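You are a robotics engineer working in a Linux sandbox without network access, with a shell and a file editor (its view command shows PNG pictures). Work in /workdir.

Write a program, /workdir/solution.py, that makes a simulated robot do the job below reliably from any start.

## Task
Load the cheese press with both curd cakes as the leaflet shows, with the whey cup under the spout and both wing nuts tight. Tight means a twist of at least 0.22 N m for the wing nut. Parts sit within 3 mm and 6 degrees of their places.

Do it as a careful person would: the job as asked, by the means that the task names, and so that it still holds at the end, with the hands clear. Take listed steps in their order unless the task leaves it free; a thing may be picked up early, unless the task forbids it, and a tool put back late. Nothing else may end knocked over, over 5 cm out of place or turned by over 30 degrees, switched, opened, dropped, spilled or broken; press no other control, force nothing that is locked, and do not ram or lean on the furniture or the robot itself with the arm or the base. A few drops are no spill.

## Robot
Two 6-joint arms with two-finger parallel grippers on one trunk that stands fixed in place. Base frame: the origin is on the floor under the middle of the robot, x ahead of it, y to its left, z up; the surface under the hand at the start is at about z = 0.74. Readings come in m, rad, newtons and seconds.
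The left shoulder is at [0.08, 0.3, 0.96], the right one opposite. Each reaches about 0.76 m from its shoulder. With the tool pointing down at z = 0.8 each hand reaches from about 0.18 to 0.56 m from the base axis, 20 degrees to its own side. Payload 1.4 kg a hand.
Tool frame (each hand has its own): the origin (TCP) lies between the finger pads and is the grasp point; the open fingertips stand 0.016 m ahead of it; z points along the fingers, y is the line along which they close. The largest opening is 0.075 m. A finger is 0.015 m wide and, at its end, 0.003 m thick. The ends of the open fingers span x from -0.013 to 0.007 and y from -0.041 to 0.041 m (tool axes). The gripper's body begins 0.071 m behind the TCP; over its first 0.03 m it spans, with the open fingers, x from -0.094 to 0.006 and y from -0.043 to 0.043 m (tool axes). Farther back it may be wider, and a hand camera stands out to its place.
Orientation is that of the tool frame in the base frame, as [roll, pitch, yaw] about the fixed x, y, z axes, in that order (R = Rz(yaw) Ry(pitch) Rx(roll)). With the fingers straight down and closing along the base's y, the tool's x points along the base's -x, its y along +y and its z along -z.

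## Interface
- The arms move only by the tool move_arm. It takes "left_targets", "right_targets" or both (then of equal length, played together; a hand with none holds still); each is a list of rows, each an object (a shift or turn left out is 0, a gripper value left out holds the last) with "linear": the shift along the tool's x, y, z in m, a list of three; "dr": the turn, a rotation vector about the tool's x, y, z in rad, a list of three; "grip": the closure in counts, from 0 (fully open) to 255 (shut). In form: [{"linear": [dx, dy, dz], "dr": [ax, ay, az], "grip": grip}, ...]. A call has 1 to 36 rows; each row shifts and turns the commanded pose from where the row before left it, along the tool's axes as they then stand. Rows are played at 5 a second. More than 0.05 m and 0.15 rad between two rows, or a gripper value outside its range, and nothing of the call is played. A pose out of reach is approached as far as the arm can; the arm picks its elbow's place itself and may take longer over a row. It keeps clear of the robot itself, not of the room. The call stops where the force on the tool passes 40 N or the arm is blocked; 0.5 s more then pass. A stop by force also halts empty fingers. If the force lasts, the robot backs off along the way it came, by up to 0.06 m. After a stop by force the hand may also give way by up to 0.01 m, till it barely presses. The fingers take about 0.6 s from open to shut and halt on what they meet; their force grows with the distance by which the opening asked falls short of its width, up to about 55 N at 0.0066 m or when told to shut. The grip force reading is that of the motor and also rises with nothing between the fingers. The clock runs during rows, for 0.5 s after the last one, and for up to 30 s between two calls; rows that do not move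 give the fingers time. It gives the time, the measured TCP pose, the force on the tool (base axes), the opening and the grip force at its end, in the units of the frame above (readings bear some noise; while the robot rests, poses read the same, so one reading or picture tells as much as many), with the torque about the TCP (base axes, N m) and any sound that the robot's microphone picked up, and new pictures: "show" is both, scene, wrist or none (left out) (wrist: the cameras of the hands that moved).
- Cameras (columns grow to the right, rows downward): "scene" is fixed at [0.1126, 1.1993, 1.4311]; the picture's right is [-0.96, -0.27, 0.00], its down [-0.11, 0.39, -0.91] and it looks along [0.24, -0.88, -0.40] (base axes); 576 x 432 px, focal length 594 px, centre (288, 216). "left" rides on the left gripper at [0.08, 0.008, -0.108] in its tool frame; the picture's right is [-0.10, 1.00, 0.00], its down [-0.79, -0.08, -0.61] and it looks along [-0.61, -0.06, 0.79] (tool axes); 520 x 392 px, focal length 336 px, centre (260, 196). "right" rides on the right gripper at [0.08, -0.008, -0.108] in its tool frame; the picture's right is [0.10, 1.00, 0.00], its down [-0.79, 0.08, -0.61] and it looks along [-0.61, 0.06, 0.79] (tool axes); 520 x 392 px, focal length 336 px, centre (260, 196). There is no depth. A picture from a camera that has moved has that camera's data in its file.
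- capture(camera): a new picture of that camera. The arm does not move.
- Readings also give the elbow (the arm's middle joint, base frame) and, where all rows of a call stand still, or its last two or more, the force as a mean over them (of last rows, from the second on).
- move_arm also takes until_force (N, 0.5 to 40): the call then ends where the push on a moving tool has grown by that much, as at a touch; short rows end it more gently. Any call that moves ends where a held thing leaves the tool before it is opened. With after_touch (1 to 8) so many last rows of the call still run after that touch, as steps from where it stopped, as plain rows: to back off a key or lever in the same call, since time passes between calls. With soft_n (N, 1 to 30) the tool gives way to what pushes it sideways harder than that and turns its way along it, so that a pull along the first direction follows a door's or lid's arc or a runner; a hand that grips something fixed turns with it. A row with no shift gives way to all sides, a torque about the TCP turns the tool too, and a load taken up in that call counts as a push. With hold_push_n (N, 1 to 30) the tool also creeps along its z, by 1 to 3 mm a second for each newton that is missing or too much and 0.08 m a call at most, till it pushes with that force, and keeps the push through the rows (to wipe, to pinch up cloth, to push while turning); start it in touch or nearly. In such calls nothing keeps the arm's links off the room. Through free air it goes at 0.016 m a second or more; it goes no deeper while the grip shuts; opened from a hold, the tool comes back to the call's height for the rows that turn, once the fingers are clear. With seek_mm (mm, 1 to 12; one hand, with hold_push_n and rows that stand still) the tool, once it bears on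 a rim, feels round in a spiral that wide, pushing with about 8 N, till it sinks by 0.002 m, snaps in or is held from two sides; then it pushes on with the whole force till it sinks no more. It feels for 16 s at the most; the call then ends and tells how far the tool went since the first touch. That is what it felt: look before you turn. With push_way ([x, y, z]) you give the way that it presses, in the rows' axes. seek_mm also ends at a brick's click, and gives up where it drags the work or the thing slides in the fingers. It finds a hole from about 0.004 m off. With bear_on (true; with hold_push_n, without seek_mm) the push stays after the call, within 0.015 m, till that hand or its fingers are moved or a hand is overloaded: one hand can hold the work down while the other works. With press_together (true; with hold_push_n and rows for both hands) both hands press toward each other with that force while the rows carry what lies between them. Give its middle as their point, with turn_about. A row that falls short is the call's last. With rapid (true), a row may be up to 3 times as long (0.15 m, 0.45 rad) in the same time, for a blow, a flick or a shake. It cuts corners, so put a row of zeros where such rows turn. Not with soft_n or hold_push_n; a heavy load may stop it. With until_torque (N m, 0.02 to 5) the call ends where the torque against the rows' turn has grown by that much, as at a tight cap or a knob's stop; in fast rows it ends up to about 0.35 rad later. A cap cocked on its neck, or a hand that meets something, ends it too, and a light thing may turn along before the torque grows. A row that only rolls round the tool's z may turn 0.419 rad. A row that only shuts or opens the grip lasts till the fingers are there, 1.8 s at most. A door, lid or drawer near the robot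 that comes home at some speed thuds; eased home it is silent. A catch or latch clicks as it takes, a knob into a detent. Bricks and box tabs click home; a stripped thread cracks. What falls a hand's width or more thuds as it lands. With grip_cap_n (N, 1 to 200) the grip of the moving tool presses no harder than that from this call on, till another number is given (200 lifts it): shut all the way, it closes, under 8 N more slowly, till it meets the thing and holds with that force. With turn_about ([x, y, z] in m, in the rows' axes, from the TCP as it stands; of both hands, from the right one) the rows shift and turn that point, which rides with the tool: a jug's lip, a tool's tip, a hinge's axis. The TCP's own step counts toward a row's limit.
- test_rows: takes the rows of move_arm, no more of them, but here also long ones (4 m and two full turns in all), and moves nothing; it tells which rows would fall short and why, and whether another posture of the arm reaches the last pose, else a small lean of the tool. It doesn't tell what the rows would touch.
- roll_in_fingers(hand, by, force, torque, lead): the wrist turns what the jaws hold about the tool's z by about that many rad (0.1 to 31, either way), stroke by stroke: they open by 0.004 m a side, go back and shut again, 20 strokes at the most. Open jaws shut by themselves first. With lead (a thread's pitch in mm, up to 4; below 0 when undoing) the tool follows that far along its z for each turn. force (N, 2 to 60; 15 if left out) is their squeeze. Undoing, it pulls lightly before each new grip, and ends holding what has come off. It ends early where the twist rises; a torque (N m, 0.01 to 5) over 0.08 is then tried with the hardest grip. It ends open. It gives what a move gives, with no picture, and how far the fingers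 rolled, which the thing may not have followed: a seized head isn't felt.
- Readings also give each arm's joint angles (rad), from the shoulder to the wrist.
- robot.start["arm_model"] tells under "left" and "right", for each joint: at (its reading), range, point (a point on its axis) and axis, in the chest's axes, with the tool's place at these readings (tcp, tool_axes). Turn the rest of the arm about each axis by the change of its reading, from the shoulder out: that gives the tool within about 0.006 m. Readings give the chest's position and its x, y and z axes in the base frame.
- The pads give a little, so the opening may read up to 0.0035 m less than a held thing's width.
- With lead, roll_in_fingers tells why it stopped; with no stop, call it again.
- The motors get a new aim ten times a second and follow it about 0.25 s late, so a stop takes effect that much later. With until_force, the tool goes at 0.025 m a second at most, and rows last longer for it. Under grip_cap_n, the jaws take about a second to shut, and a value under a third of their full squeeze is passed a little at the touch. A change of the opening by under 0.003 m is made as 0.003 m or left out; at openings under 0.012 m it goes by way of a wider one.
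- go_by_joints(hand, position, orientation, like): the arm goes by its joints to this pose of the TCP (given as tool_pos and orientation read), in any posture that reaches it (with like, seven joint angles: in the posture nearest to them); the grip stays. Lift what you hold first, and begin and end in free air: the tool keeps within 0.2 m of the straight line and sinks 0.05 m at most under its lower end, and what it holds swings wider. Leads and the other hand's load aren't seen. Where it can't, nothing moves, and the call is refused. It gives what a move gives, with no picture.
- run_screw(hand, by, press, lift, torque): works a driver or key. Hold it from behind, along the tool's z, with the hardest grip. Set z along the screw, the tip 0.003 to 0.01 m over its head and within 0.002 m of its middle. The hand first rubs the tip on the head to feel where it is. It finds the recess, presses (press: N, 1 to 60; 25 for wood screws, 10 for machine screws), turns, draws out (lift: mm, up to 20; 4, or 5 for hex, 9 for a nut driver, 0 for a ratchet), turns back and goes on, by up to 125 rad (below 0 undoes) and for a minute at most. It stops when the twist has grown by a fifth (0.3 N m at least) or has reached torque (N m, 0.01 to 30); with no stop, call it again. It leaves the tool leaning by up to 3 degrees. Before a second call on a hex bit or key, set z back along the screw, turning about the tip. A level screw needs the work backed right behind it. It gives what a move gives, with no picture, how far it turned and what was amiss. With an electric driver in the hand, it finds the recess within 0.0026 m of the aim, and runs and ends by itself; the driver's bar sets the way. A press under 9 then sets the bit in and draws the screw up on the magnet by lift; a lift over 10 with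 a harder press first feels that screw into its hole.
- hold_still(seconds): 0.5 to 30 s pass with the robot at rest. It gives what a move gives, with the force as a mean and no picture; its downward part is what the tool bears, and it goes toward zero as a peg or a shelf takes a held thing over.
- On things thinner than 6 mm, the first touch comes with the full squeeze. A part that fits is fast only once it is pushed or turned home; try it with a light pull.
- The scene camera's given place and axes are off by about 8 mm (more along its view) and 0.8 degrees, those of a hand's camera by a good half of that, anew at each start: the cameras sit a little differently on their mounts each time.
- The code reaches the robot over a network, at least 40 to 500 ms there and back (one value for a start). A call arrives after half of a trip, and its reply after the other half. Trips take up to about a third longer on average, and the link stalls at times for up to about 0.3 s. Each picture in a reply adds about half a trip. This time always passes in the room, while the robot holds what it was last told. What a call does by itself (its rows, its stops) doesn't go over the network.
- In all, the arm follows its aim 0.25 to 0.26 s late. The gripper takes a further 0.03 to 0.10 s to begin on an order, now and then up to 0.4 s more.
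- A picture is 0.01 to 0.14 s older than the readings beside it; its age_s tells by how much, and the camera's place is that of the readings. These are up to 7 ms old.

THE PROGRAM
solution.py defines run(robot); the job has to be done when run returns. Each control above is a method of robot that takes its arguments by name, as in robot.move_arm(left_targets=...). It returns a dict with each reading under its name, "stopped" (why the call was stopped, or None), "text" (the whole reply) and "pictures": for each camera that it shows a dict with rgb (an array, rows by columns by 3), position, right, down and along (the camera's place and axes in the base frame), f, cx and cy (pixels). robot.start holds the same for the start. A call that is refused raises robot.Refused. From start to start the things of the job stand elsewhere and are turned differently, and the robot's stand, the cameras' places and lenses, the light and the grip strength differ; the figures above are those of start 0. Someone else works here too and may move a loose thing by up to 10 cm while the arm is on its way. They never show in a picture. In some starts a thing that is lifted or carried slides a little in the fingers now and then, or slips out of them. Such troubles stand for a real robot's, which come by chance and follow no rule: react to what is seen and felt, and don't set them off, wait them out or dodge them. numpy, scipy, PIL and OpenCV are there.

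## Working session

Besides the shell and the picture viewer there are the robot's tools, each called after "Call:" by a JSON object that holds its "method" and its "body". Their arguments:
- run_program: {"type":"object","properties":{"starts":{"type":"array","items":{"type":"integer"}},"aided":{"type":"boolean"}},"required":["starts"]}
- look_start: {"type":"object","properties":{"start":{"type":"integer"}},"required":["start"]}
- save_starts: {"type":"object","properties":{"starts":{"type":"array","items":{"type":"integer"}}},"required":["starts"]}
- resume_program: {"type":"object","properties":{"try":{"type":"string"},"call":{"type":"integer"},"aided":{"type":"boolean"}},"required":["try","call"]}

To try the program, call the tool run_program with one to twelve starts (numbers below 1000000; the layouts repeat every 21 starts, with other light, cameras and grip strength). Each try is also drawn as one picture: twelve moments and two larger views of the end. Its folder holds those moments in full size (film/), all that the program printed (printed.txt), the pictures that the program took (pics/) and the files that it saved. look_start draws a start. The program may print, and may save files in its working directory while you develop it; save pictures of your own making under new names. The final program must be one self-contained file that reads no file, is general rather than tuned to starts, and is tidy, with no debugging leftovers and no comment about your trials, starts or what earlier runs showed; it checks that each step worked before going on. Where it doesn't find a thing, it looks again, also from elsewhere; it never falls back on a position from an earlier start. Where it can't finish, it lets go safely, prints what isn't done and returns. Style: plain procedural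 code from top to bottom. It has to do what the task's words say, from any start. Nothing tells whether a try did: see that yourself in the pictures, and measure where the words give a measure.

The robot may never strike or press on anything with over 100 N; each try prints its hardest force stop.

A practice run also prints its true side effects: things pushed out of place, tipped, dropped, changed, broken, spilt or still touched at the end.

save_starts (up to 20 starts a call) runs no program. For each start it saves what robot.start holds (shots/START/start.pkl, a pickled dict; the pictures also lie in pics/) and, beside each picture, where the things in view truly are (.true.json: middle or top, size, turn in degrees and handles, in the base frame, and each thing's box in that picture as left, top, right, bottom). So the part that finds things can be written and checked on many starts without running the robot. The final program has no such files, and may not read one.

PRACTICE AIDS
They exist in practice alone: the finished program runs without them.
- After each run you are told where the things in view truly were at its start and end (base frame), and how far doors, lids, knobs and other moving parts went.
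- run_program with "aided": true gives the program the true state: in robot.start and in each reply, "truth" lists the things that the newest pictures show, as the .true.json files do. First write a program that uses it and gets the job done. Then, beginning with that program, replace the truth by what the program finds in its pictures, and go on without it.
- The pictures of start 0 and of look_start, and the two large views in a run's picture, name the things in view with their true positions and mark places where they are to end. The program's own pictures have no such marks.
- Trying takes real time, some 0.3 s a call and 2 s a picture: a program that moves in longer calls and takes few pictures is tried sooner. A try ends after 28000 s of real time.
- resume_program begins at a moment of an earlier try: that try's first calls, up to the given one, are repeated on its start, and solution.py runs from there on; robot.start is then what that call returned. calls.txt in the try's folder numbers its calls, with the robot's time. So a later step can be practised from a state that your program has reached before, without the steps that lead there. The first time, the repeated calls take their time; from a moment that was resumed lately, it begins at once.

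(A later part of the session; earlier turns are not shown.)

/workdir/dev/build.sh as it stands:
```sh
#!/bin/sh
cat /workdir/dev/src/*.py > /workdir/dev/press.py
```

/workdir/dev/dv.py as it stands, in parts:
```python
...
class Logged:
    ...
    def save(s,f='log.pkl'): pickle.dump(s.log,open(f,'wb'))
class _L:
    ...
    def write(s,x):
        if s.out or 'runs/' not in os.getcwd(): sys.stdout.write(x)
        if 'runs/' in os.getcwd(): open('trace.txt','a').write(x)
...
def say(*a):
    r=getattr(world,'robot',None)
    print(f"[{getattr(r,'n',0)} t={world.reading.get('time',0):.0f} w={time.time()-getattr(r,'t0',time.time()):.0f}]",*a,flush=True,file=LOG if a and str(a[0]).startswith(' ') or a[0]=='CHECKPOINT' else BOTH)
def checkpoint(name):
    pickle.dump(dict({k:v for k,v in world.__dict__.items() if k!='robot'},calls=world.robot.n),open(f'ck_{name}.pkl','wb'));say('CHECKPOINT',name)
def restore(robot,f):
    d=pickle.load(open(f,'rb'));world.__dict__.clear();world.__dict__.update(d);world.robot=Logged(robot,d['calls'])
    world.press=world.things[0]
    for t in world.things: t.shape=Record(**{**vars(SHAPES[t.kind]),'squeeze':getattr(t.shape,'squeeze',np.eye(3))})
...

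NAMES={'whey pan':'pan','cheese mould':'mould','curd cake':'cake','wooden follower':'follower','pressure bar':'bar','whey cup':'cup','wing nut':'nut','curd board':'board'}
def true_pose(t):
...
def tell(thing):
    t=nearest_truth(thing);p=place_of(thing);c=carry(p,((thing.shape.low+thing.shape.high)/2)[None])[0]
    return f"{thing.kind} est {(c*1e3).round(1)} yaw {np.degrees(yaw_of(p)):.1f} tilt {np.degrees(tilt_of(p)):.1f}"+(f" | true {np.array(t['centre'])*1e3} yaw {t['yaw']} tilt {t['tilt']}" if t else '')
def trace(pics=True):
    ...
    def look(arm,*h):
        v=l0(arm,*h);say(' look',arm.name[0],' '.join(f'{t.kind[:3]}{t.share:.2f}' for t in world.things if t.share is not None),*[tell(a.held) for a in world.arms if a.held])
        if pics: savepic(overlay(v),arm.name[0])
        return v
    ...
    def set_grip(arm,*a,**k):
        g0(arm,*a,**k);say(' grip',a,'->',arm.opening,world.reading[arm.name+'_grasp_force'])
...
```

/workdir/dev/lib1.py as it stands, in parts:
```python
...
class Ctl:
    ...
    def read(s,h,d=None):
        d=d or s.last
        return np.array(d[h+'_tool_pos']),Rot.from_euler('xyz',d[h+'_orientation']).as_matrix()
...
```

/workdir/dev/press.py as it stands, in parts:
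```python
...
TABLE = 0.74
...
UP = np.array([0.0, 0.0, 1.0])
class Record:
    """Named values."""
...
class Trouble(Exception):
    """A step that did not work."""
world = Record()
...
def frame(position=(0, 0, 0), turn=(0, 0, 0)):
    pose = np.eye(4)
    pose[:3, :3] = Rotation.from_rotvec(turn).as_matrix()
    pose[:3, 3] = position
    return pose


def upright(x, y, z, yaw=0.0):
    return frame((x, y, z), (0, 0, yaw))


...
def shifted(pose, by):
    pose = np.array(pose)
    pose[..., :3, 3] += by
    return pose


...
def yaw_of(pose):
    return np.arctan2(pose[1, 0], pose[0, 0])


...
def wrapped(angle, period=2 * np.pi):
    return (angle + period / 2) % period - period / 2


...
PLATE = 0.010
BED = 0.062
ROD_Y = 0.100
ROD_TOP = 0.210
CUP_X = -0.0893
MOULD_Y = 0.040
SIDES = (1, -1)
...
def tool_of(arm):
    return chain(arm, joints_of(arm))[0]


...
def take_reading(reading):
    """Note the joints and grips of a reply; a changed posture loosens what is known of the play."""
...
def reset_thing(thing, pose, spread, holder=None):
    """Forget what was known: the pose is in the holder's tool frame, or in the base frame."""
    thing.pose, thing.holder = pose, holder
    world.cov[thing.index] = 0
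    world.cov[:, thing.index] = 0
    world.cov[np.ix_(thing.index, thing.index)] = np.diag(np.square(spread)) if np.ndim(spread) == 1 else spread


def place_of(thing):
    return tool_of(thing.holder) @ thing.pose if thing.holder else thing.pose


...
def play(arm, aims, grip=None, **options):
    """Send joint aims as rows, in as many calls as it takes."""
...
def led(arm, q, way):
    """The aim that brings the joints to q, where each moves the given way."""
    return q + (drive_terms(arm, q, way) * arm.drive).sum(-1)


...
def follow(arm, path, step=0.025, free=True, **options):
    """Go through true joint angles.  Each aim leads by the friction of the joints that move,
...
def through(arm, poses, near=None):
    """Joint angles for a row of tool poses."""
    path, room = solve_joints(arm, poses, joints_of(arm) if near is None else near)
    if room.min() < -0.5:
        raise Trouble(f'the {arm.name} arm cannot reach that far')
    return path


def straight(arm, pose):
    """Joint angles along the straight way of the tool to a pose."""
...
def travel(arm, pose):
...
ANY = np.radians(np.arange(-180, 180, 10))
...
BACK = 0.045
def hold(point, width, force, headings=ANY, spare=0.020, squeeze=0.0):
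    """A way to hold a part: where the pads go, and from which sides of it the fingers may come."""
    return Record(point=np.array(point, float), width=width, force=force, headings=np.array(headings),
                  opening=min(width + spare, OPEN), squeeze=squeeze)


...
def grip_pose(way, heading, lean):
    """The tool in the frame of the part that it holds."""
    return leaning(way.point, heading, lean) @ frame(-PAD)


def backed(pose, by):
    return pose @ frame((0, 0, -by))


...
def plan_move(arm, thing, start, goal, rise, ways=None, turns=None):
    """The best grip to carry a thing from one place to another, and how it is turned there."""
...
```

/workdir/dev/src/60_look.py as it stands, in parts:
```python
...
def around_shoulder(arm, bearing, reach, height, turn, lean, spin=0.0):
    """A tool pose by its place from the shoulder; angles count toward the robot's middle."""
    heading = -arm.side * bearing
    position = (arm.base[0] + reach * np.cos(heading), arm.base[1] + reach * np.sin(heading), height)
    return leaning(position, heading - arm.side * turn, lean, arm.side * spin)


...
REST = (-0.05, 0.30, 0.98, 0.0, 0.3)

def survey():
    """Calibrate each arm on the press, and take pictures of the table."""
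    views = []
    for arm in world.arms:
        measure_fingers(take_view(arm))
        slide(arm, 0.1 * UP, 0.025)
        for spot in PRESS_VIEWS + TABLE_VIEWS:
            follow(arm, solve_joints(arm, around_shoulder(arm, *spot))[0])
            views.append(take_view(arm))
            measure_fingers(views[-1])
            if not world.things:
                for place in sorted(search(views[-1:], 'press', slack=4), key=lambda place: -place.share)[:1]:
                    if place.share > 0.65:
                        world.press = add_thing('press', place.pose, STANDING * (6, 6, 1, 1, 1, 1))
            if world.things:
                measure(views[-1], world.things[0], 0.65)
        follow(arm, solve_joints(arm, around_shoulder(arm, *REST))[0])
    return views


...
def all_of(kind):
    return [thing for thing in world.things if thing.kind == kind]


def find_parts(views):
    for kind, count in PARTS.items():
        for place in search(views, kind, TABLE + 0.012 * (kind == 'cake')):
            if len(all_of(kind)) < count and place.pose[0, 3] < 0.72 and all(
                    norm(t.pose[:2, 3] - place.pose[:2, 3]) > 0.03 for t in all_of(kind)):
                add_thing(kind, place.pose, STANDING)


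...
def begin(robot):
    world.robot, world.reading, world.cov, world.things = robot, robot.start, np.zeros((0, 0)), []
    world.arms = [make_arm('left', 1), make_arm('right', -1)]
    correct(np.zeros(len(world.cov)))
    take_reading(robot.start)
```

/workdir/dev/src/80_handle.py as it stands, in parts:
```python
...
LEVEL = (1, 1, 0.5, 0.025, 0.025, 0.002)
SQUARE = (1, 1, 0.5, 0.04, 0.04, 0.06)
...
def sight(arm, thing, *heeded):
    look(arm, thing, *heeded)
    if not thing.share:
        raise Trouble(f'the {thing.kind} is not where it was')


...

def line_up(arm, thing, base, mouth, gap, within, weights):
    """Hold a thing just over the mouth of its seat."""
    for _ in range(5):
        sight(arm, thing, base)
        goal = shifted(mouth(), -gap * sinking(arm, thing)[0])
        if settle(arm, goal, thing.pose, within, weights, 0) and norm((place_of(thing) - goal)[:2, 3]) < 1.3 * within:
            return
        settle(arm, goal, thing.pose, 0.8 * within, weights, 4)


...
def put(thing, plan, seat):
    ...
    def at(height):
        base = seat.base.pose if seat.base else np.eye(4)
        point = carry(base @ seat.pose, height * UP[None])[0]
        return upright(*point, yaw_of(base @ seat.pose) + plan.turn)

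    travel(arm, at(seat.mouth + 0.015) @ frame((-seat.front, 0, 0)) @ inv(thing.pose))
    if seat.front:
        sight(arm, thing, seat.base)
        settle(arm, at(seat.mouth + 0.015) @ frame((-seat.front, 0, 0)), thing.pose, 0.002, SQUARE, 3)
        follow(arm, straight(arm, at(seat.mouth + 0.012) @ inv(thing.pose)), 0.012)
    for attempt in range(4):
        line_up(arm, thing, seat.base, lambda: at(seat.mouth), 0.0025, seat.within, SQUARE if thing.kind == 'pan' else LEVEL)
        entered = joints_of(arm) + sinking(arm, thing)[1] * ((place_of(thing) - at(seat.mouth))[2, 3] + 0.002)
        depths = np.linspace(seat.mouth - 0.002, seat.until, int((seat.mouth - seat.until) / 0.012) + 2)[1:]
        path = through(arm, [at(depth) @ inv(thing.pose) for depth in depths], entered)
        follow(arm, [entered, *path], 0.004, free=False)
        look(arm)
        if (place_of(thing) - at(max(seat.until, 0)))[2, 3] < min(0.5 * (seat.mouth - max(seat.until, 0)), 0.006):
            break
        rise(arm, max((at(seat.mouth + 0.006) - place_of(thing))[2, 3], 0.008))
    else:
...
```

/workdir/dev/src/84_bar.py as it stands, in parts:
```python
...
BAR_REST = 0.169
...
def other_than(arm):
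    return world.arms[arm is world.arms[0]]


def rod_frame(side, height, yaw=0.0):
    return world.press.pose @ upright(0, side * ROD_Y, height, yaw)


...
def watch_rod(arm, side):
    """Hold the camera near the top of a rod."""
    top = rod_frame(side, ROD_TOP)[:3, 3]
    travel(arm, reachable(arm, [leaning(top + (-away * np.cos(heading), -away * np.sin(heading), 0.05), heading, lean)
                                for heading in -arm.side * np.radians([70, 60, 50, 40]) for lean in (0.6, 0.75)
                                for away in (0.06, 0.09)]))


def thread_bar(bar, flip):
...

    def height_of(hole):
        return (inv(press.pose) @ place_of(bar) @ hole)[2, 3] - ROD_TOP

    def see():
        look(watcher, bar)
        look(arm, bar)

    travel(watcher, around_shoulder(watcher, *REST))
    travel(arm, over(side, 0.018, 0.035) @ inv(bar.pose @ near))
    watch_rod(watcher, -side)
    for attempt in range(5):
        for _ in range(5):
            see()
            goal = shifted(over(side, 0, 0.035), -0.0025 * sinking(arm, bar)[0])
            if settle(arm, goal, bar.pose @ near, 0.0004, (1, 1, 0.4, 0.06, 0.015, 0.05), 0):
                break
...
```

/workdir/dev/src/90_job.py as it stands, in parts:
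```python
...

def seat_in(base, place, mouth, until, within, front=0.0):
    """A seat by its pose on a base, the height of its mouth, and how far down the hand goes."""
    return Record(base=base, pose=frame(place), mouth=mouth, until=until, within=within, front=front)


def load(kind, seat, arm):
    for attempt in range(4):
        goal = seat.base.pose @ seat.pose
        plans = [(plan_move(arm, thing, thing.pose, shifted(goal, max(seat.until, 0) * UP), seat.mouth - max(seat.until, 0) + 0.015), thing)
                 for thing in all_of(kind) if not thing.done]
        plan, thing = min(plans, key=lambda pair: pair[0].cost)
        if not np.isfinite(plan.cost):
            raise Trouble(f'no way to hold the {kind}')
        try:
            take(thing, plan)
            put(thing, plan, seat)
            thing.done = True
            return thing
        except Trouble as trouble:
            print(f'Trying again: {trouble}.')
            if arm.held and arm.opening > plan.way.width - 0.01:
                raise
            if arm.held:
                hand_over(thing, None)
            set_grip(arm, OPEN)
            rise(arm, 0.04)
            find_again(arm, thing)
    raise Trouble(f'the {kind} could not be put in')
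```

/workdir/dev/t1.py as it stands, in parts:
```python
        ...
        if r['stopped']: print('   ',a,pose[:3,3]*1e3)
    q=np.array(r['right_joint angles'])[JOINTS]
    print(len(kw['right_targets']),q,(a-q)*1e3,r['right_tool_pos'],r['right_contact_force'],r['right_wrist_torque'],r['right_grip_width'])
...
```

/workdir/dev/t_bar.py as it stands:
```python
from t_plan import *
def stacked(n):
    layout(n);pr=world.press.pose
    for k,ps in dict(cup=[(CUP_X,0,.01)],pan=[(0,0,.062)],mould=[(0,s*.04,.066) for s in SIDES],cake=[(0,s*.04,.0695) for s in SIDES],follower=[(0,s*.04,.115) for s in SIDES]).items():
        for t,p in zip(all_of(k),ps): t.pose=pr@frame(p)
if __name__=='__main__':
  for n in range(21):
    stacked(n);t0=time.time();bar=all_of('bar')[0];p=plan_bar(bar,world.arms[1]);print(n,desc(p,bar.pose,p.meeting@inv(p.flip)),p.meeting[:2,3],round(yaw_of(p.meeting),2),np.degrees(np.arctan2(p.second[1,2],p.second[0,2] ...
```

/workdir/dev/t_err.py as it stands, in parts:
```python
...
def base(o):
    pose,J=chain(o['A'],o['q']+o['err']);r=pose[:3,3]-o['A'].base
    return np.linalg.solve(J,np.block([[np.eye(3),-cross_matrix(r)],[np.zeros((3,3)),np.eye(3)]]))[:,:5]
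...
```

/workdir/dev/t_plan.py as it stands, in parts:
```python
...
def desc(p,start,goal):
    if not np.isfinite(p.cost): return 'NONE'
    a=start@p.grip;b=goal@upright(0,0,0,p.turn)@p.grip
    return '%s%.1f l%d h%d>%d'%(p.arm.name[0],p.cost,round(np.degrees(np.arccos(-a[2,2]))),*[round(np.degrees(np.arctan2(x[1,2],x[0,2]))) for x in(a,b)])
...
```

```bash
cd /workdir/dev; cat > src/86_nuts.py <<'EOF'
# ---------------------------------------------------------------- the wing nuts

THREAD_START = 0.192
NUT_REST = BAR_REST + 0.016
TURNING = (hold((0, 0, 0.0078), 0.018, 50), hold((0.002, 0, 0.0078), 0.0435, 30))
TURNING_LEAN = 0.84
ON_ROD = np.array([0.0003, 0.0003, 0.0005, 0.003, 0.003, 0.08])
TIGHT = 0.36


def height_on_rod(nut):
    return (inv(world.press.pose) @ place_of(nut))[2, 3]


def back_on_rod(arm, nut, yaw, spread=ON_ROD):
    """The nut stands free on its rod, turned so far."""
    height = np.clip(height_on_rod(nut), NUT_REST - 0.005, THREAD_START)
    reset_thing(nut, rod_frame(arm.side, height, yaw - yaw_of(world.press.pose)), spread)


def bearing(arm, point):
    return np.arctan2(*(point[:2] - arm.base[:2])[::-1])


def heading_of(arm):
    return np.arctan2(*tool_of(arm)[1::-1, 2])


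def around_nut(nut, way, heading, sink=0.0):
    return upright(*(nut.pose[:3, 3] - sink * UP), heading) @ grip_pose(way, 0, TURNING_LEAN)


def swing(arm, nut, way, headings, sink=0.0):
    """Joint angles that carry the fingers round a nut from one heading to another."""
    headings = np.linspace(*headings, int(abs(headings[1] - headings[0]) / 0.2) + 2)[1:]
    return through(arm, [around_nut(nut, way, heading, sink) for heading in headings])


def twist_on(arm, nut):
    """The torque with which the nut resists being tightened."""
    lever = tool_of(arm)[:3, 3] - nut.pose[:3, 3]
    return (world.reading[arm.name + '_wrist_torque'] + np.cross(lever, world.reading[arm.name + '_contact_force']))[2]


def steady_twist(arm, nut):
    twists = []
    for _ in range(4):
        take_reading(world.robot.hold_still(seconds=0.5))
        twists.append(twist_on(arm, nut))
    return np.mean(twists)


def go_to_nut(arm, nut):
    """Bring the open fingers to both sides of a nut on its rod."""
    rest(other_than(arm))
    middle = bearing(arm, nut.pose[:3, 3])
    set_grip(arm, 0.06)
    travel(arm, backed(around_nut(nut, TURNING[0], middle), BACK))
    sight(arm, nut)
    back_on_rod(arm, nut, yaw_of(nut.pose))
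    follow(arm, straight(arm, around_nut(nut, TURNING[0], middle, -0.002)), 0.012)
    sight(arm, nut)


def leave_nut(arm):
    follow(arm, straight(arm, shifted(backed(tool_of(arm), BACK), 0.01 * UP)), 0.012, free=False)


def stroke(arm, nut, step):
    """Turn a nut by about a quarter, by its hub or by its wing tips, as they happen to stand."""
    middle = bearing(arm, nut.pose[:3, 3])
    end = middle - 0.85
    start = min(end + 0.3 + (yaw_of(nut.pose) - end - 0.3) % (np.pi / 2), middle + 0.9)
    way = TURNING[int(abs(wrapped(start - yaw_of(nut.pose), np.pi)) > np.pi / 4)]
    follow(arm, swing(arm, nut, way, (heading_of(arm), start)), 0.033, free=False)
    set_grip(arm, 0, way.force)
    say('stroke', arm.name, np.degrees([start, middle]), arm.opening)
    if abs(arm.opening + 0.001 - way.width) > 0.003:
        raise Trouble('the fingers missed the nut')
    offset, twist = yaw_of(nut.pose) - heading_of(arm), 0
    sink = 0.003 if height_on_rod(nut) > THREAD_START - 0.001 else 0.0003
    headings = np.linspace(start, end, int((start - end) / step) + 2)
    for ends in zip(headings, headings[1:]):
        follow(arm, swing(arm, nut, way, ends, sink), 0.025, free=False)
        twist = twist_on(arm, nut)
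        if twist > TIGHT - 0.1:
            twist = steady_twist(arm, nut)
        say('  ', round(np.degrees(ends[1])), round(np.degrees(heading_of(arm)), 1), round(twist, 3), world.reading[arm.name + '_contact_force'], tr(arm))
        if twist > TIGHT:
            break
    back_on_rod(arm, nut, heading_of(arm) + offset)
    play(arm, [led(arm, arm.q, 0)])
    set_grip(arm, 0.06)
    look(arm, nut)
    say('free', tell(nut), round(height_on_rod(nut), 4), round(twist, 2))
    return twist


def run_down(arm, nut):
    """Turn a nut down until it is about to touch the bar."""
    go_to_nut(arm, nut)
    for _ in range(45):
        if height_on_rod(nut) < NUT_REST + 0.0006 or stroke(arm, nut, 2) > TIGHT:
            return leave_nut(arm)
    raise Trouble(f'the {arm.name} nut does not go down')


def tighten(nuts):
    """Take turns at the nuts, so that the bar stays level, until both are found tight in a row."""
    tight = 0
    for turn in range(20):
        arm, nut = world.arms[turn % 2], nuts[turn % 2]
        go_to_nut(arm, nut)
        tight = tight + 1 if any(stroke(arm, nut, 0.1) > TIGHT for _ in range(3)) else 0
        leave_nut(arm)
        checkpoint(f't{turn}')
        if tight == 3:
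            return
    raise Trouble('the nuts do not get tight')
EOF
python - <<'EOF'
import re
p='src/80_handle.py';s=open(p).read()
s=s.replace('''def line_up(arm, thing, base, mouth, gap, within, weights):
    """Hold a thing just over the mouth of its seat."""
    for _ in range(5):
''','''def line_up(arm, thing, base, mouth, gap, within, weights, watcher=None):
    """Hold a thing just over the mouth of its seat."""
    for _ in range(5):
        if watcher:
            look(watcher, thing)
''')
s=s.replace('''    for attempt in range(4):
        line_up(arm, thing, seat.base, lambda: at(seat.mouth), 0.0025, seat.within, SQUARE if thing.kind == 'pan' else LEVEL)
''','''    watcher = other_than(arm) if seat.watched else None
    if watcher:
        watch_rod(watcher, arm.side)
    for attempt in range(4):
        line_up(arm, thing, seat.base, lambda: at(seat.mouth), 0.0025, seat.within, SQUARE if thing.kind == 'pan' else LEVEL, watcher)
        say('lined up', tell(thing))
''')
open(p,'w').write(s)
p='src/84_bar.py';s=open(p).read()
s=s.replace("for away in (0.06, 0.09)]))","for away in (0.06, 0.09, 0.12)]))")
s=s.replace("travel(watcher, around_shoulder(watcher, *REST))","rest(watcher)")
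open(p,'w').write(s)
p='src/60_look.py';s=open(p).read()
s=s.replace('''def survey():''','''def rest(arm):
    pose = around_shoulder(arm, *REST)
    if norm((pose - tool_of(arm))[:3, 3]) > 0.03:
        travel(arm, pose)


def survey():''')
open(p,'w').write(s)
p='src/90_job.py';s=open(p).read()
s=s.replace('''def seat_in(base, place, mouth, until, within, front=0.0):''','''def seat_in(base, place, mouth, until, within, front=0.0, turns=None, watched=False, yaw=0.0):''')
s=s.replace('''    return Record(base=base, pose=frame(place), mouth=mouth, until=until, within=within, front=front)''','''    return Record(base=base, pose=upright(*place, yaw), mouth=mouth, until=until, within=within, front=front, turns=turns, watched=watched)''')
s=s.replace('''        goal = seat.base.pose @ seat.pose
''','''        rest(other_than(arm))
        goal = seat.base.pose @ seat.pose if seat.base else seat.pose
''')
s=s.replace('''seat.mouth - max(seat.until, 0) + 0.015), thing)''','''seat.mouth - max(seat.until, 0) + 0.015, turns=seat.turns), thing)''')
s=s.replace('''        if not np.isfinite(plan.cost):''','''        say('plan', kind, plan.cost, plan.way.width, np.degrees([np.arccos(-plan.grip[2, 2]), plan.turn]))
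        if not np.isfinite(plan.cost):''')
s+='''

def load_nut(arm):
    seat = seat_in(world.press, (0, arm.side * ROD_Y, THREAD_START), ROD_TOP - THREAD_START, -0.004, 0.0005, turns=ANY[::2], watched=True)
    if arm.side > 0:
        spot = np.array([0.33, 0, TABLE])
        nut = load('nut', seat_in(None, spot, 0.004, -0.002, 0.004, turns=np.radians([-20, 0, 20, 160, 180, 200]), yaw=bearing(arm, spot)), other_than(arm))
        nut.done = False
    return load('nut', seat, arm)
'''
open(p,'w').write(s)
p='src/80_handle.py';s=open(p).read()
open(p,'w').write(s)
EOF
cat > steps.py <<'EOF'
from dv import *
import glob
def tr(arm):
    t=[t for t in getattr(world,'truth',[]) if t['name']=='wing nut' and t['centre'][2]>.9 and (t['centre'][1]-world.press.pose[1,3])*arm.side>0]
    b=[t for t in getattr(world,'truth',[]) if t['name']=='pressure bar']
    return ((t[0]['centre'][2],t[0]['yaw'],t[0]['tilt']) if t else None),((b[0]['centre'][2],b[0]['tilt']) if b else None),world.reading.get('sound')
P.tr=tr
def steps():
    press=lambda:world.things[0];L=lambda:world.arms[0];R=lambda:world.arms[1]
    mould=lambda s:min(all_of('mould'),key=lambda t:-s*t.pose[1,3])
    nuts=lambda:[min(all_of('nut'),key=lambda t:norm((t.pose-rod_frame(s,NUT_REST))[:3,3])) for s in SIDES]
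    S=[('found',lambda:find_parts(survey())),
       ('cup',lambda:load('cup',seat_in(press(),(CUP_X,0,PLATE),.0065,-.004,.0006),L())),
       ('pan',lambda:load('pan',seat_in(press(),(0,0,BED),.008,-.004,.0007,.065),L()))]
    S+=[(f'mould{s}',lambda s=s:load('mould',seat_in(all_of('pan')[0],(0,s*MOULD_Y,.004),.004,-.004,.0006),L())) for s in(-1,1)]
    S+=[('restl',lambda:rest(L()))]
    S+=[(f'cake{s}',lambda s=s:load('cake',seat_in(mould(s),(0,0,.0035),.0665,.0405,.001),R())) for s in(1,-1)]
    S+=[(f'follower{s}',lambda s=s:load('follower',seat_in(mould(s),(0,0,.049),.021,.001,.0008),R())) for s in(1,-1)]
    S+=[('stack',lambda:rest(R()))]
    S+=[('bar',load_bar),('restb',lambda:(rest(R()),rest(L())))]
    S+=[('nutr',lambda:load_nut(R())),('nutl',lambda:load_nut(L())),('downl',lambda:run_down(L(),nuts()[0])),('downr',lambda:run_down(R(),nuts()[1])),
        ('tight',lambda:tighten(nuts())),('end',lambda:(rest(R()),rest(L())))]
    return S
def go(robot,runs=None,more=(),until=None,then=None):
    """runs: folders whose checkpoint is matched to robot.start by the joint angles"""
    try:
        S=steps()+list(more)
        if robot.start['time']>0:
            key=lambda r:np.r_[r['left_joint angles'],r['right_joint angles']]
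            c=[(np.abs(key(pickle.load(open(f,'rb'))['reading'])-key(robot.start)).max()+1e-4*abs(pickle.load(open(f,'rb'))['reading']['time']-robot.start['time']),f) for r in runs for f in glob.glob(f'/workdir/runs/{r}/ck_*.pkl')]
            d,f=min(c);restore(robot,f);ck=f.split('ck_')[1][:-4];say('resumed',f,d)
            names=[n for n,f in S];S=S[names.index(then) if then else names.index(ck)+1:]
        else: begin(Logged(robot))
        trace()
        for n,f in S:
            t=f()
            if isinstance(t,Record): say('DONE',tell(t))
            checkpoint(n)
            if n==until: break
    except Exception as e:
        import traceback;tb=traceback.extract_tb(e.__traceback__);say('FAILED',repr(e),[f'{f.name}:{f.lineno}' for f in tb[1:]])
    finally:
        world.robot.save()
EOF
sh build.sh; cat > ../solution.py <<'EOF'
import sys; sys.path.insert(0,'/workdir/dev')
from steps import *
def run(robot): go(robot,['018_start3','017_start0','017_start2'])
EOF
cat > t_nut.py <<'EOF'
from t_bar import *
for n in range(21):
    stacked(n);t0=time.time();bar=all_of('bar')[0];bar.pose=world.press.pose@upright(0,0,BAR_REST,np.pi/2);L,R=world.arms;out=[]
    goal=rod_frame(-1,THREAD_START)
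    ps=[(plan_move(R,t,t.pose,goal,.033,turns=ANY[::2]),t) for t in all_of('nut')];p,t=min(ps,key=lambda x:x[0].cost);out+=[desc(p,t.pose,goal),p.way.width];t.pose=goal
    t=[x for x in all_of('nut') if x is not t][0]
    sp=np.array([.33,0,TABLE]);goal=upright(*sp,bearing(L,sp))
    p=plan_move(R,t,t.pose,goal,.02,turns=np.radians([-20,0,20,160,180,200]));out+=[desc(p,t.pose,goal),p.way.width];t.pose=goal@upright(0,0,0,p.turn)
    goal=rod_frame(1,THREAD_START);p=plan_move(L,t,t.pose,goal,.033,turns=ANY[::2]);out+=[desc(p,t.pose,goal),p.way.width]
    print(n,*out,round(time.time()-t0,1),flush=True)
EOF
python t_nut.py
```

```text
0 r1.3 l30 h-37>30 0.044 r1.4 l10 h-8>62 0.044 l1.3 l35 h-118>-30 0.044 5.2
1 r1.3 l30 h-11>30 0.044 r2.6 l10 h-97>112 0.018 l2.5 l30 h-78>-30 0.018 5.2
2 r1.3 l40 h9>30 0.044 r1.5 l25 h5>62 0.044 l1.3 l35 h-118>-10 0.044 5.2
3 r1.3 l35 h10>30 0.044 r1.7 l35 h13>62 0.044 l1.3 l35 h-118>-30 0.044 5.0
4 r1.2 l40 h-29>30 0.044 r1.4 l15 h-27>62 0.044 l1.3 l35 h-118>-10 0.044 5.4
5 r1.2 l40 h9>30 0.044 r1.4 l10 h-29>62 0.044 l1.3 l35 h-118>-30 0.044 5.9
6 r1.3 l35 h20>30 0.044 r1.4 l20 h-21>62 0.044 l1.3 l35 h-118>-30 0.044 5.6
7 r1.3 l35 h-34>30 0.044 r1.4 l20 h-11>62 0.044 l1.3 l35 h-118>-30 0.044 4.9
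8 r1.3 l35 h4>30 0.044 r1.4 l20 h-30>62 0.044 l1.3 l35 h-118>-30 0.044 5.3
9 r1.2 l40 h-6>30 0.044 r1.4 l15 h-24>62 0.044 l1.3 l35 h-118>-30 0.044 5.5
10 r1.3 l35 h-26>30 0.044 r1.4 l15 h-5>62 0.044 l1.3 l35 h-118>-10 0.044 5.4
11 r1.3 l35 h15>30 0.044 r1.4 l20 h-24>62 0.044 l1.3 l35 h-118>-30 0.044 5.1
12 r1.2 l35 h25>30 0.044 r1.4 l20 h-17>62 0.044 l1.3 l35 h-118>-30 0.044 5.0
13 r1.3 l40 h37>30 0.044 r1.4 l15 h-16>62 0.044 l1.3 l35 h-118>-30 0.044 5.5
14 r1.4 l40 h38>30 0.044 r1.4 l15 h36>62 0.044 l1.4 l40 h-118>-30 0.044 4.6
15 r1.3 l35 h38>30 0.044 r1.6 l35 h3>62 0.044 l1.3 l35 h-118>-30 0.044 5.3Traceback (most recent call last):
  File "/workdir/dev/t_nut.py", line 6, in <module>
    t=[x for x in all_of('nut') if x is not t][0]
      ~~~~~~~~~~~~~~~~~~~~~~~~~~~~~~~~~~~~~~~~^^^
IndexError: list index out of range
```

```bash
cd /workdir/dev; sed -i 's/turns=np.radians(\[-20, 0, 20, 160, 180, 200\]), yaw=bearing(arm, spot))/turns=(0, np.pi))/' src/90_job.py; sh build.sh; sed -i 's/goal=upright(\*sp,bearing(L,sp))/goal=upright(*sp)/; s/turns=np.radians(\[-20,0,20,160,180,200\])/turns=(0,np.pi)/; s/range(21)/(1,2,3,14,17,18,19,20)/' t_nut.py; python t_nut.py
```

```text
1 r1.3 l30 h-11>30 0.044 r3.2 l10 h-97>0 0.018 l1.3 l35 h-90>-30 0.044 5.4
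2 r1.3 l40 h9>30 0.044 r1.4 l25 h5>90 0.044 l1.2 l35 h-90>-10 0.044 5.0
3 r1.3 l35 h10>30 0.044 r1.7 l35 h13>90 0.044 l1.3 l35 h-90>-30 0.044 5.2
14 r1.4 l40 h38>30 0.044 r1.4 l15 h36>90 0.044 l1.4 l40 h-90>-30 0.044 4.2
17 r1.2 l35 h-29>30 0.044 r1.4 l20 h28>90 0.044 l1.3 l35 h-90>-30 0.044 5.5
18 r1.3 l35 h-27>30 0.044 r1.4 l10 h12>90 0.044 l1.2 l35 h-90>-10 0.044 5.2
19 r1.3 l35 h30>30 0.044 r1.4 l20 h-37>90 0.044 l1.3 l35 h-90>-30 0.044 4.8
20 r1.3 l30 h-15>30 0.044 r1.4 l15 h-35>90 0.044 l1.3 l35 h-90>-30 0.044 4.6
```

Call:
{"method": "resume_program", "body": {"try": "018_start3", "call": 345, "aided": true}}

```text
start 3: the program ran to its end; ended at 1005 s after 188 calls; force stops 0; side effects: press nut is still touched; picture: runs/023_start3/film.png
truly, at the start (base frame, m): whey pan middle [0.557, 0.231, 0.749], turned -91.0 degrees; cheese mould middle [0.333, 0.226, 0.775], turned -74.0 degrees; curd cake middle [0.367, -0.18, 0.774], turned -84.0 degrees; wooden follower middle [0.509, -0.181, 0.767], turned -89.0 degrees; cheese mould middle [0.449, 0.21, 0.775], turned -91.0 degrees; curd cake middle [0.377, -0.263, 0.774], turned -84.0 degrees; wooden follower middle [0.614, -0.313, 0.767], turned -98.0 degrees; pressure bar middle [0.543, -0.384, 0.748], turned -2.0 degrees; whey cup middle [0.54, 0.435, 0.762], turned -80.0 degrees; wing nut middle [0.389, -0.479, 0.751], turned -80.0 degrees; wing nut middle [0.638, -0.464, 0.751], turned -77.0 degrees; curd board middle [0.372, -0.222, 0.746], turned -84.0 degrees
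truly, at the end (base frame, m): whey pan middle [0.523, 0.0, 0.811], turned -91.0 degrees; cheese mould middle [0.538, 0.04, 0.841], turned -5.0 degrees; wooden follower middle [0.537, -0.04, 0.882], turned -140.0 degrees; cheese mould middle [0.537, -0.04, 0.841], turned -82.0 degrees; wooden follower middle [0.538, 0.04, 0.882], turned -48.0 degrees; pressure bar middle [0.537, -0.001, 0.917], turned 90.0 degrees; whey cup middle [0.447, 0.0, 0.772], turned -66.0 degrees; wing nut middle [0.538, 0.1, 0.94], turned -7.0 degrees; wing nut middle [0.538, -0.1, 0.943], turned -61.0 degrees; curd board middle [0.372, -0.222, 0.746], turned -84.0 degrees; press leaflet middle [0.753, 0.007, 0.873], turned -86.0 degrees
 [538. 100. 943.] yaw 18.0 tilt 0 0.1927 0.04
[455 t=815 w=190] stroke left [ 18.04 -23.1 ] 0.0168
[459 t=822 w=199] free nut est [532.4  98.5 943.3] yaw -69.4 tilt 0.0 | true [538. 100. 943.] yaw -70.0 tilt 0 0.1927 0.01
[461 t=830 w=205] stroke left [ 20.64 -23.1 ] 0.0427
[465 t=838 w=213] free nut est [532.2  98.6 943. ] yaw -161.7 tilt 0.0 | true [538. 100. 943.] yaw -161.0 tilt 0 0.1923 0.05
[467 t=845 w=218] stroke left [ 18.27 -23.1 ] 0.0167
[471 t=852 w=226] free nut est [532.3  98.6 942.9] yaw 110.5 tilt 0.0 | true [538. 100. 943.] yaw 111.0 tilt 0 0.1923 0.01
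[473 t=860 w=232] stroke left [ 20.52 -23.09] 0.0426
[477 t=867 w=241] free nut est [532.2  98.6 942.5] yaw 19.4 tilt 0.0 | true [538. 100. 942.] yaw 20.0 tilt 0 0.1919 0.06
[479 t=874 w=245] stroke left [ 19.38 -23.09] 0.0167
[483 t=881 w=253] free nut est [532.2  98.6 942.4] yaw -69.4 tilt 0.0 | true [538. 100. 942.] yaw -69.0 tilt 0 0.1918 0.05
[485 t=888 w=258] stroke left [ 20.55 -23.1 ] 0.0427
[489 t=896 w=267] free nut est [532.1  98.6 942. ] yaw -161.4 tilt 0.0 | true [538. 100. 942.] yaw -160.0 tilt 0 0.1914 0.05
[491 t=903 w=271] stroke left [ 18.57 -23.1 ] 0.0167
[495 t=910 w=279] free nut est [532.2  98.5 941.8] yaw 111.3 tilt 0.0 | true [538. 100. 941.] yaw 112.0 tilt 0 0.1912 0.06
[497 t=918 w=285] stroke left [ 21.26 -23.11] 0.0426
[501 t=925 w=293] free nut est [532.2  98.5 941.4] yaw 19.2 tilt 0.0 | true [538. 100. 941.] yaw 20.0 tilt 0 0.1908 0.07
[503 t=932 w=298] stroke left [ 19.23 -23.11] 0.0167
[507 t=939 w=306] free nut est [532.2  98.4 941.3] yaw -69.1 tilt 0.0 | true [538. 100. 941.] yaw -69.0 tilt 0 0.1907 0.01
[509 t=947 w=312] stroke left [ 20.86 -23.11] 0.0426
[513 t=954 w=320] free nut est [532.2  98.4 941. ] yaw -161.3 tilt 0.0 | true [538. 100. 940.] yaw -160.0 tilt 0 0.1904 0.05
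[515 t=961 w=325] stroke left [ 18.71 -23.11] 0.0167
[519 t=968 w=333] free nut est [532.3  98.4 940.7] yaw 101.5 tilt 0.0 | true [538. 100. 940.] yaw 112.0 tilt 0 0.1901 0.05
[521 t=975 w=337] stroke left [ 11.53 -23.11] 0.0423
[525 t=982 w=344] free nut est [532.2  98.4 940.4] yaw 20.7 tilt 0.0 | true [538. 100. 940.] yaw 31.0 tilt 0 0.1898 0.06
[527 t=989 w=349] stroke left [ 20.73 -23.12] 0.0164
[531 t=997 w=358] free nut est [532.3  98.3 940.1] yaw -78.2 tilt 0.0 | true [538. 100. 939.] yaw -51.0 tilt 0 0.1894 0.08
[533 t=1005 w=363] stroke left [ 11.84 -23.12] 0.0161
[533 t=1005 w=363] FAILED Trouble('the fingers missed the nut') ['<lambda>:21', 'run_down:1562', 'stroke:1538']
```

```bash
cd /workdir/runs/023_start3; head -120 trace.txt | cut -c1-220; tail -22 trace.txt | cut -c1-200; ls ov | tail -8
```

```text
[345 t=616 w=0] resumed /workdir/runs/018_start3/ck_restb.pkl 0.0
[345 t=616 w=3] plan nut 1.3230590544069978 0.044 [ 35. -60.]
[346 t=620 w=5]  grip (0.064,) -> 0.064 0.1
[348 t=623 w=8]  look r pre0.82 boa0.82 nut0.91 nut0.68
[350 t=626 w=10]  look r pre0.71 nut0.00 nut0.00
[351 t=628 w=11]  grip (0.075,) -> 0.075 0.1
[354 t=634 w=15]  look r nut0.00 nut0.00
[354 t=634 w=16]  search nut [(0.74, 0.43, [325, -409]), (0.54, 0.17, [325, -409]), (0.5, 0.11, [325, -409]), (0.36, 0.1, [318, -396])]
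[354 t=634 w=19] plan nut 1.3661739176547845 0.044 [ 40. -60.]
[355 t=639 w=22]  grip (0.064,) -> 0.064 0.0
[357 t=642 w=25]  LOOSEN nut
[357 t=642 w=25]  look r nut0.88
[359 t=645 w=27]  look r nut0.90
[361 t=648 w=29]  look r nut0.75
[365 t=655 w=33]  settle True 4 calls [0.  0.3 0.3] [ 13. -12.   7.]
[366 t=658 w=35]  grip (0, 20) -> 0.0427 16.1
[368 t=660 w=38]  look r nut0.78 nut est [ 633.6 -464.   777.1] yaw -74.8 tilt 0.2 | true [ 638. -463.  777.] yaw -76.0 tilt 0
[371 t=670 w=48]  look l pre0.89 mou0.84 fol0.92 bar0.90 nut0.89 nut est [ 533.3 -102.2  972.8] yaw -60.3 tilt 0.3 | true [ 538. -102.  972.] yaw -62.0 tilt 0
[372 t=670 w=49]  look r pre0.82 mou0.74 mou0.78 fol0.88 bar0.81 nut0.89 nut est [ 533.5 -102.9  972.5] yaw -60.6 tilt 0.5 | true [ 538. -102.  972.] yaw -62.0 tilt 0
[372 t=670 w=49]  settle False 0 calls [ 0.9 -1.4  9.3] [ -6.   8. -11.]
[376 t=677 w=55]  settle False 4 calls [-0.3  0.8  0. ] [-1.  8. -7.]
[377 t=677 w=56]  look l pre0.94 boa0.67 mou0.84 fol0.93 bar0.98 nut0.79 nut est [ 532.4 -100.7  963.3] yaw -60.3 tilt 0.4 | true [ 537. -101.  963.] yaw -62.0 tilt 1
[378 t=677 w=57]  look r pre0.00 mou0.00 mou0.70 fol0.69 bar0.72 nut0.88 nut est [ 532.9 -101.1  963.9] yaw -60.5 tilt 0.3 | true [ 537. -101.  963.] yaw -62.0 tilt 1
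[378 t=677 w=57]  settle True 0 calls [0.2 0.4 0.6] [  0.   5. -10.]
[378 t=677 w=57] lined up nut est [ 532.9 -101.1  963.9] yaw -60.5 tilt 0.3 | true [ 537. -101.  963.] yaw -62.0 tilt 1
[380 t=681 w=62]  look r pre0.82 mou0.00 fol0.70 bar0.66 nut0.87 nut est [ 533.8 -100.3  943.8] yaw -60.1 tilt 0.2 | true [ 538. -100.  943.] yaw -61.0 tilt 0
[381 t=683 w=64]  grip (0.054,) -> 0.0537 0.0
[383 t=686 w=67]  look r pre0.75 mou0.66 fol0.67 fol0.65 bar0.73 nut0.87
[383 t=686 w=67] DONE nut est [ 533.9 -101.   943. ] yaw -60.1 tilt 0.4 | true [ 538. -100.  943.] yaw -61.0 tilt 0
[383 t=686 w=67] CHECKPOINT nutr
[384 t=690 w=70] plan nut 2.219378976049319 0.044 [15.  0.]
[385 t=692 w=71]  grip (0.064,) -> 0.0637 0.1
[387 t=697 w=75]  look r pre0.88 boa0.73 nut0.95
[389 t=699 w=77]  look r pre1.00 boa0.00 nut0.86
[391 t=702 w=80]  look r nut0.83
[392 t=704 w=81]  settle True 1 calls [ 0.4 -0.3  0.4] [-4.  7.  1.]
[393 t=707 w=83]  grip (0, 20) -> 0.0427 16.3
[395 t=709 w=86]  look r pre1.00 boa0.71 nut0.88 nut est [ 325.5 -410.4  775.7] yaw -72.8 tilt 0.3 | true [ 330. -409.  776.] yaw -73.0 tilt 0
[397 t=715 w=92]  look r pre0.70 nut0.84 nut est [330.4   0.9 768.8] yaw 0.1 tilt 0.0 | true [335.   2. 769.] yaw 0.0 tilt 0
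[397 t=715 w=92]  settle True 0 calls [-0.4 -0.1 11.3] [-1. -0.  1.]
[397 t=715 w=92] lined up nut est [330.4   0.9 768.8] yaw 0.1 tilt 0.0 | true [335.   2. 769.] yaw 0.0 tilt 0
[399 t=718 w=96]  look r pre0.67 nut0.82 nut est [331.6   2.  752.4] yaw -0.3 tilt 0.5 | true [336.   3. 753.] yaw 0.0 tilt 0
[400 t=720 w=98]  grip (0.054,) -> 0.0537 0.0
[402 t=723 w=100]  look r pre0.70 cup0.00 nut0.83
[403 t=728 w=105] plan nut 1.2815325706636096 0.044 [35. 60.]
[404 t=731 w=108]  grip (0.064,) -> 0.0644 0.1
[406 t=736 w=112]  look l pre0.87 mou1.00 bar0.84 pan0.74 cup0.00 nut0.92
[408 t=739 w=114]  look l pre0.61 boa0.00 cup0.00 nut0.93
[410 t=742 w=117]  look l pre0.56 boa0.00 cup0.00 nut0.88
[413 t=747 w=120]  settle True 3 calls [-0.5  0.3 -0.5] [ 7.  2. -1.]
[414 t=749 w=122]  grip (0, 20) -> 0.0427 16.2
[416 t=752 w=125]  look l pre0.68 boa0.00 cup0.00 nut0.91 nut est [330.    2.8 775.6] yaw 0.0 tilt 0.6 | true [334.   4. 776.] yaw 0.0 tilt 0
[419 t=761 w=135]  look r pre0.85 mou0.80 bar0.87 pan0.86 nut est [529.5  98.5 974.8] yaw 60.1 tilt 0.1 | true [536.  98. 974.] yaw 60.0 tilt 1
[420 t=761 w=137]  look l pre0.84 mou0.89 mou0.74 fol0.91 fol0.00 bar0.77 pan0.00 nut0.90 nut0.80 nut est [529.3  97.5 975.4] yaw 60.0 tilt 0.2 | true [536.  98. 974.] yaw 60.0 tilt 1
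[420 t=761 w=137]  settle False 0 calls [-3.  -0.9 12.3] [-3.  2. -1.]
[424 t=768 w=143]  settle False 4 calls [ 0.9 -0.3  2.5] [ -4. -12.  16.]
[425 t=768 w=144]  look r pre0.78 mou0.90 fol0.90 bar0.83 pan0.96 nut est [533.1  98.1 965.6] yaw 61.0 tilt 0.8 | true [539.  99. 964.] yaw 61.0 tilt 2
[426 t=768 w=145]  look l pre0.89 mou0.88 mou0.76 fol0.85 fol0.00 bar0.74 pan0.00 nut0.90 nut0.84 nut est [532.8  98.  965.2] yaw 61.0 tilt 0.7 | true [539.  99. 964.] yaw 61.0 tilt 2
[426 t=768 w=145]  settle False 0 calls [ 0.6 -0.3  2. ] [ -4. -12.  16.]
[430 t=775 w=152]  settle False 4 calls [-0.5  0.2 -2.4] [ 1. -1. 16.]
[431 t=775 w=152]  look r pre0.80 mou0.93 bar0.90 pan0.85 nut est [531.9  98.5 960.7] yaw 61.0 tilt 0.1 | true [539.  99. 960.] yaw 61.0 tilt 1
[432 t=775 w=153]  look l pre0.88 mou0.89 mou0.74 fol0.98 fol0.00 bar0.80 pan0.00 nut0.88 nut0.81 nut est [532.1  98.4 961. ] yaw 61.0 tilt 0.1 | true [539.  99. 960.] yaw 61.0 tilt 1
[432 t=775 w=153]  settle False 0 calls [-0.2  0.1 -2.2] [ 0. -2. 17.]
[434 t=779 w=157]  settle True 2 calls [-0.2  0.1 -0.2] [-1. -6. 17.]
[435 t=779 w=158]  look r pre0.79 mou0.89 bar0.89 pan0.85 nut est [532.1  98.4 962.9] yaw 61.0 tilt 0.4 | true [539.  99. 962.] yaw 61.0 tilt 1
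[436 t=779 w=159]  look l pre0.88 mou0.85 mou0.81 fol0.93 fol0.00 bar0.78 pan0.00 nut0.91 nut0.83 nut est [532.3  98.4 963.2] yaw 61.0 tilt 0.4 | true [539.  99. 962.] yaw 61.0 tilt 1
[436 t=779 w=159]  settle True 0 calls [-0.  0.  0.] [-1. -7. 17.]
[436 t=779 w=159] lined up nut est [532.3  98.4 963.2] yaw 61.0 tilt 0.4 | true [539.  99. 962.] yaw 61.0 tilt 1
[438 t=784 w=164]  look l pre0.75 mou0.89 mou0.75 fol0.95 fol0.00 bar0.76 nut0.84 nut0.83 nut est [532.2  98.9 944.2] yaw 60.4 tilt 0.1 | true [538. 100. 944.] yaw 60.0 tilt 0
[439 t=786 w=165]  grip (0.054,) -> 0.0537 0.1
[441 t=788 w=168]  look l pre0.88 mou0.88 mou0.82 fol0.85 fol0.00 bar0.77 nut0.92 nut0.90
[441 t=788 w=168] DONE nut est [532.6  98.8 944.2] yaw 60.4 tilt 0.1 | true [538. 100. 944.] yaw 60.0 tilt 0
[441 t=788 w=168] CHECKPOINT nutl
[443 t=794 w=171]  grip (0.06,) -> 0.0597 0.0
[445 t=796 w=173]  look l pre0.89 mou0.89 mou0.93 fol0.97 fol0.00 bar0.76 pan0.94 nut0.83 nut0.91
[447 t=799 w=176]  look l pre0.85 fol0.71 fol0.00 nut0.82
[449 t=803 w=179]  grip (0, 30) -> 0.0426 26.6
[449 t=803 w=179] stroke left [-28.94 -23.11] 0.0426
[450 t=806 w=182]    -72 -71.5 0.041 [1.5, -0.4, 2.0] ((0.943, 18.0, 0), (0.917, 0), None)
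[452 t=808 w=184]  grip (0.06,) -> 0.0596 0.0
[453 t=808 w=185]  look l pre0.78 mou0.84 mou0.88 bar0.90 pan0.79 nut0.87 nut0.78
[453 t=808 w=185] free nut est [532.5  98.4 943.3] yaw 18.0 tilt 0.0 | true [538. 100. 943.] yaw 18.0 tilt 0 0.1927 0.04
[455 t=815 w=190]  grip (0, 50) -> 0.0168 53.7
[455 t=815 w=190] stroke left [ 18.04 -23.1 ] 0.0168
[456 t=820 w=196]    -72 -71.2 0.014 [2.0, -0.5, -0.4] ((0.943, -70.0, 0), (0.917, 0), None)
[458 t=822 w=198]  grip (0.06,) -> 0.0602 0.0
[459 t=822 w=199]  look l pre0.83 mou0.89 mou0.91 fol0.98 bar0.92 pan0.70 nut0.85 nut0.71
[459 t=822 w=199] free nut est [532.4  98.5 943.3] yaw -69.4 tilt 0.0 | true [538. 100. 943.] yaw -70.0 tilt 0 0.1927 0.01
[461 t=830 w=205]  grip (0, 30) -> 0.0427 26.8
[461 t=830 w=205] stroke left [ 20.64 -23.1 ] 0.0427
[462 t=836 w=211]    -72 -71.3 0.045 [0.8, -0.4, 0.0] ((0.943, -161.0, 0), (0.917, 0), None)
[464 t=838 w=212]  grip (0.06,) -> 0.0597 0.0
[465 t=838 w=213]  look l pre0.85 boa0.68 mou0.91 mou0.85 fol1.00 bar0.93 pan0.71 cup0.72 nut0.91 nut0.68
[465 t=838 w=213] free nut est [532.2  98.6 943. ] yaw -161.7 tilt 0.0 | true [538. 100. 943.] yaw -161.0 tilt 0 0.1923 0.05
[467 t=845 w=218]  grip (0, 50) -> 0.0167 54.1
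[467 t=845 w=218] stroke left [ 18.27 -23.1 ] 0.0167
[468 t=849 w=223]    -72 -71.4 0.011 [-1.0, -0.4, -0.1] ((0.943, 111.0, 0), (0.917, 0), None)
[470 t=852 w=225]  grip (0.06,) -> 0.0598 0.1
[471 t=852 w=226]  look l pre0.84 boa0.67 mou0.91 mou0.89 bar0.92 nut0.90 nut0.86
[471 t=852 w=226] free nut est [532.3  98.6 942.9] yaw 110.5 tilt 0.0 | true [538. 100. 943.] yaw 111.0 tilt 0 0.1923 0.01
[473 t=860 w=232]  grip (0, 30) -> 0.0426 31.5
[473 t=860 w=232] stroke left [ 20.52 -23.09] 0.0426
[474 t=865 w=238]    -72 -71.1 0.061 [-2.5, -0.6, 0.4] ((0.942, 20.0, 0), (0.917, 0), None)
[476 t=867 w=240]  grip (0.06,) -> 0.0596 0.0
[477 t=867 w=240]  look l pre0.78 boa0.67 mou0.84 mou0.86 fol0.90 bar0.94 pan0.73 nut0.91 nut0.80
[477 t=867 w=241] free nut est [532.2  98.6 942.5] yaw 19.4 tilt 0.0 | true [538. 100. 942.] yaw 20.0 tilt 0 0.1919 0.06
[479 t=874 w=245]  grip (0, 50) -> 0.0167 54.0
[479 t=874 w=245] stroke left [ 19.38 -23.09] 0.0167
[480 t=879 w=251]    -72 -71.1 0.053 [-0.4, 0.0, 0.3] ((0.942, -69.0, 0), (0.917, 0), None)
[482 t=881 w=253]  grip (0.06,) -> 0.0604 0.1
[483 t=881 w=253]  look l pre0.85 mou0.87 mou0.88 bar0.92 pan0.65 cup0.69 nut0.84 nut0.79
[483 t=881 w=253] free nut est [532.2  98.6 942.4] yaw -69.4 tilt 0.0 | true [538. 100. 942.] yaw -69.0 tilt 0 0.1918 0.05
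[485 t=888 w=258]  grip (0, 30) -> 0.0427 26.5
[485 t=888 w=258] stroke left [ 20.55 -23.1 ] 0.0427
[486 t=894 w=264]    -72 -71.5 0.048 [-1.1, -0.3, 0.3] ((0.942, -160.0, 0), (0.917, 0), None)
[488 t=896 w=266]  grip (0.06,) -> 0.0597 0.0
[489 t=896 w=267]  look l pre0.83 boa0.66 mou0.88 mou0.92 fol1.00 bar0.92 pan0.70 nut0.85 nut0.73
[489 t=896 w=267] free nut est [532.1  98.6 942. ] yaw -161.4 tilt 0.0 | true [538. 100. 942.] yaw -160.0 tilt 0 0.1914 0.05
[491 t=903 w=271]  grip (0, 50) -> 0.0167 53.8
[491 t=903 w=271] stroke left [ 18.57 -23.1 ] 0.0167
[513 t=954 w=320] free nut est [532.2  98.4 941. ] yaw -161.3 tilt 0.0 | true [538. 100. 940.] yaw -160.0 tilt 0 0.1904 0.05
[515 t=961 w=325]  grip (0, 50) -> 0.0167 53.9
[515 t=961 w=325] stroke left [ 18.71 -23.11] 0.0167
[516 t=966 w=330]    -72 -71.1 0.048 [1.4, 0.0, 0.4] ((0.94, 112.0, 0), (0.917, 0), None)
[518 t=968 w=332]  grip (0.06,) -> 0.0597 0.1
[519 t=968 w=333]  look l pre0.91 boa0.69 mou0.89 mou0.91 bar0.88 pan0.66 nut0.67 nut0.86
[519 t=968 w=333] free nut est [532.3  98.4 940.7] yaw 101.5 tilt 0.0 | true [538. 100. 940.] yaw 112.0 tilt 0 0.1901 0.05
[521 t=975 w=337]  grip (0, 30) -> 0.0423 26.6
[521 t=975 w=337] stroke left [ 11.53 -23.11] 0.0423
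[522 t=980 w=342]    -72 -71.1 0.065 [2.0, -0.1, 0.1] ((0.94, 31.0, 0), (0.917, 0), None)
[524 t=982 w=344]  grip (0.06,) -> 0.0602 0.0
[525 t=982 w=344]  look l pre0.87 boa0.68 mou0.94 mou0.85 fol0.92 bar0.92 pan0.77 nut0.77 nut0.81
[525 t=982 w=344] free nut est [532.2  98.4 940.4] yaw 20.7 tilt 0.0 | true [538. 100. 940.] yaw 31.0 tilt 0 0.1898 0.06
[527 t=989 w=349]  grip (0, 50) -> 0.0164 53.9
[527 t=989 w=349] stroke left [ 20.73 -23.12] 0.0164
[528 t=995 w=355]    -72 -70.6 0.078 [1.9, -1.6, -0.8] ((0.939, -51.0, 0), (0.917, 0), None)
[530 t=997 w=357]  grip (0.06,) -> 0.0605 0.1
[531 t=997 w=358]  look l pre0.86 boa0.67 mou0.91 mou0.83 fol1.00 bar0.88 pan0.72 nut0.58 nut0.72
[531 t=997 w=358] free nut est [532.3  98.3 940.1] yaw -78.2 tilt 0.0 | true [538. 100. 939.] yaw -51.0 tilt 0 0.1894 0.08
[533 t=1005 w=363]  grip (0, 30) -> 0.0161 26.7
[533 t=1005 w=363] stroke left [ 11.84 -23.12] 0.0161
[533 t=1005 w=363] FAILED Trouble('the fingers missed the nut') ['<lambda>:21', 'run_down:1562', 'stroke:1538']
0489_l.jpg
0495_l.jpg
0501_l.jpg
0507_l.jpg
0513_l.jpg
0519_l.jpg
0525_l.jpg
0531_l.jpg
```

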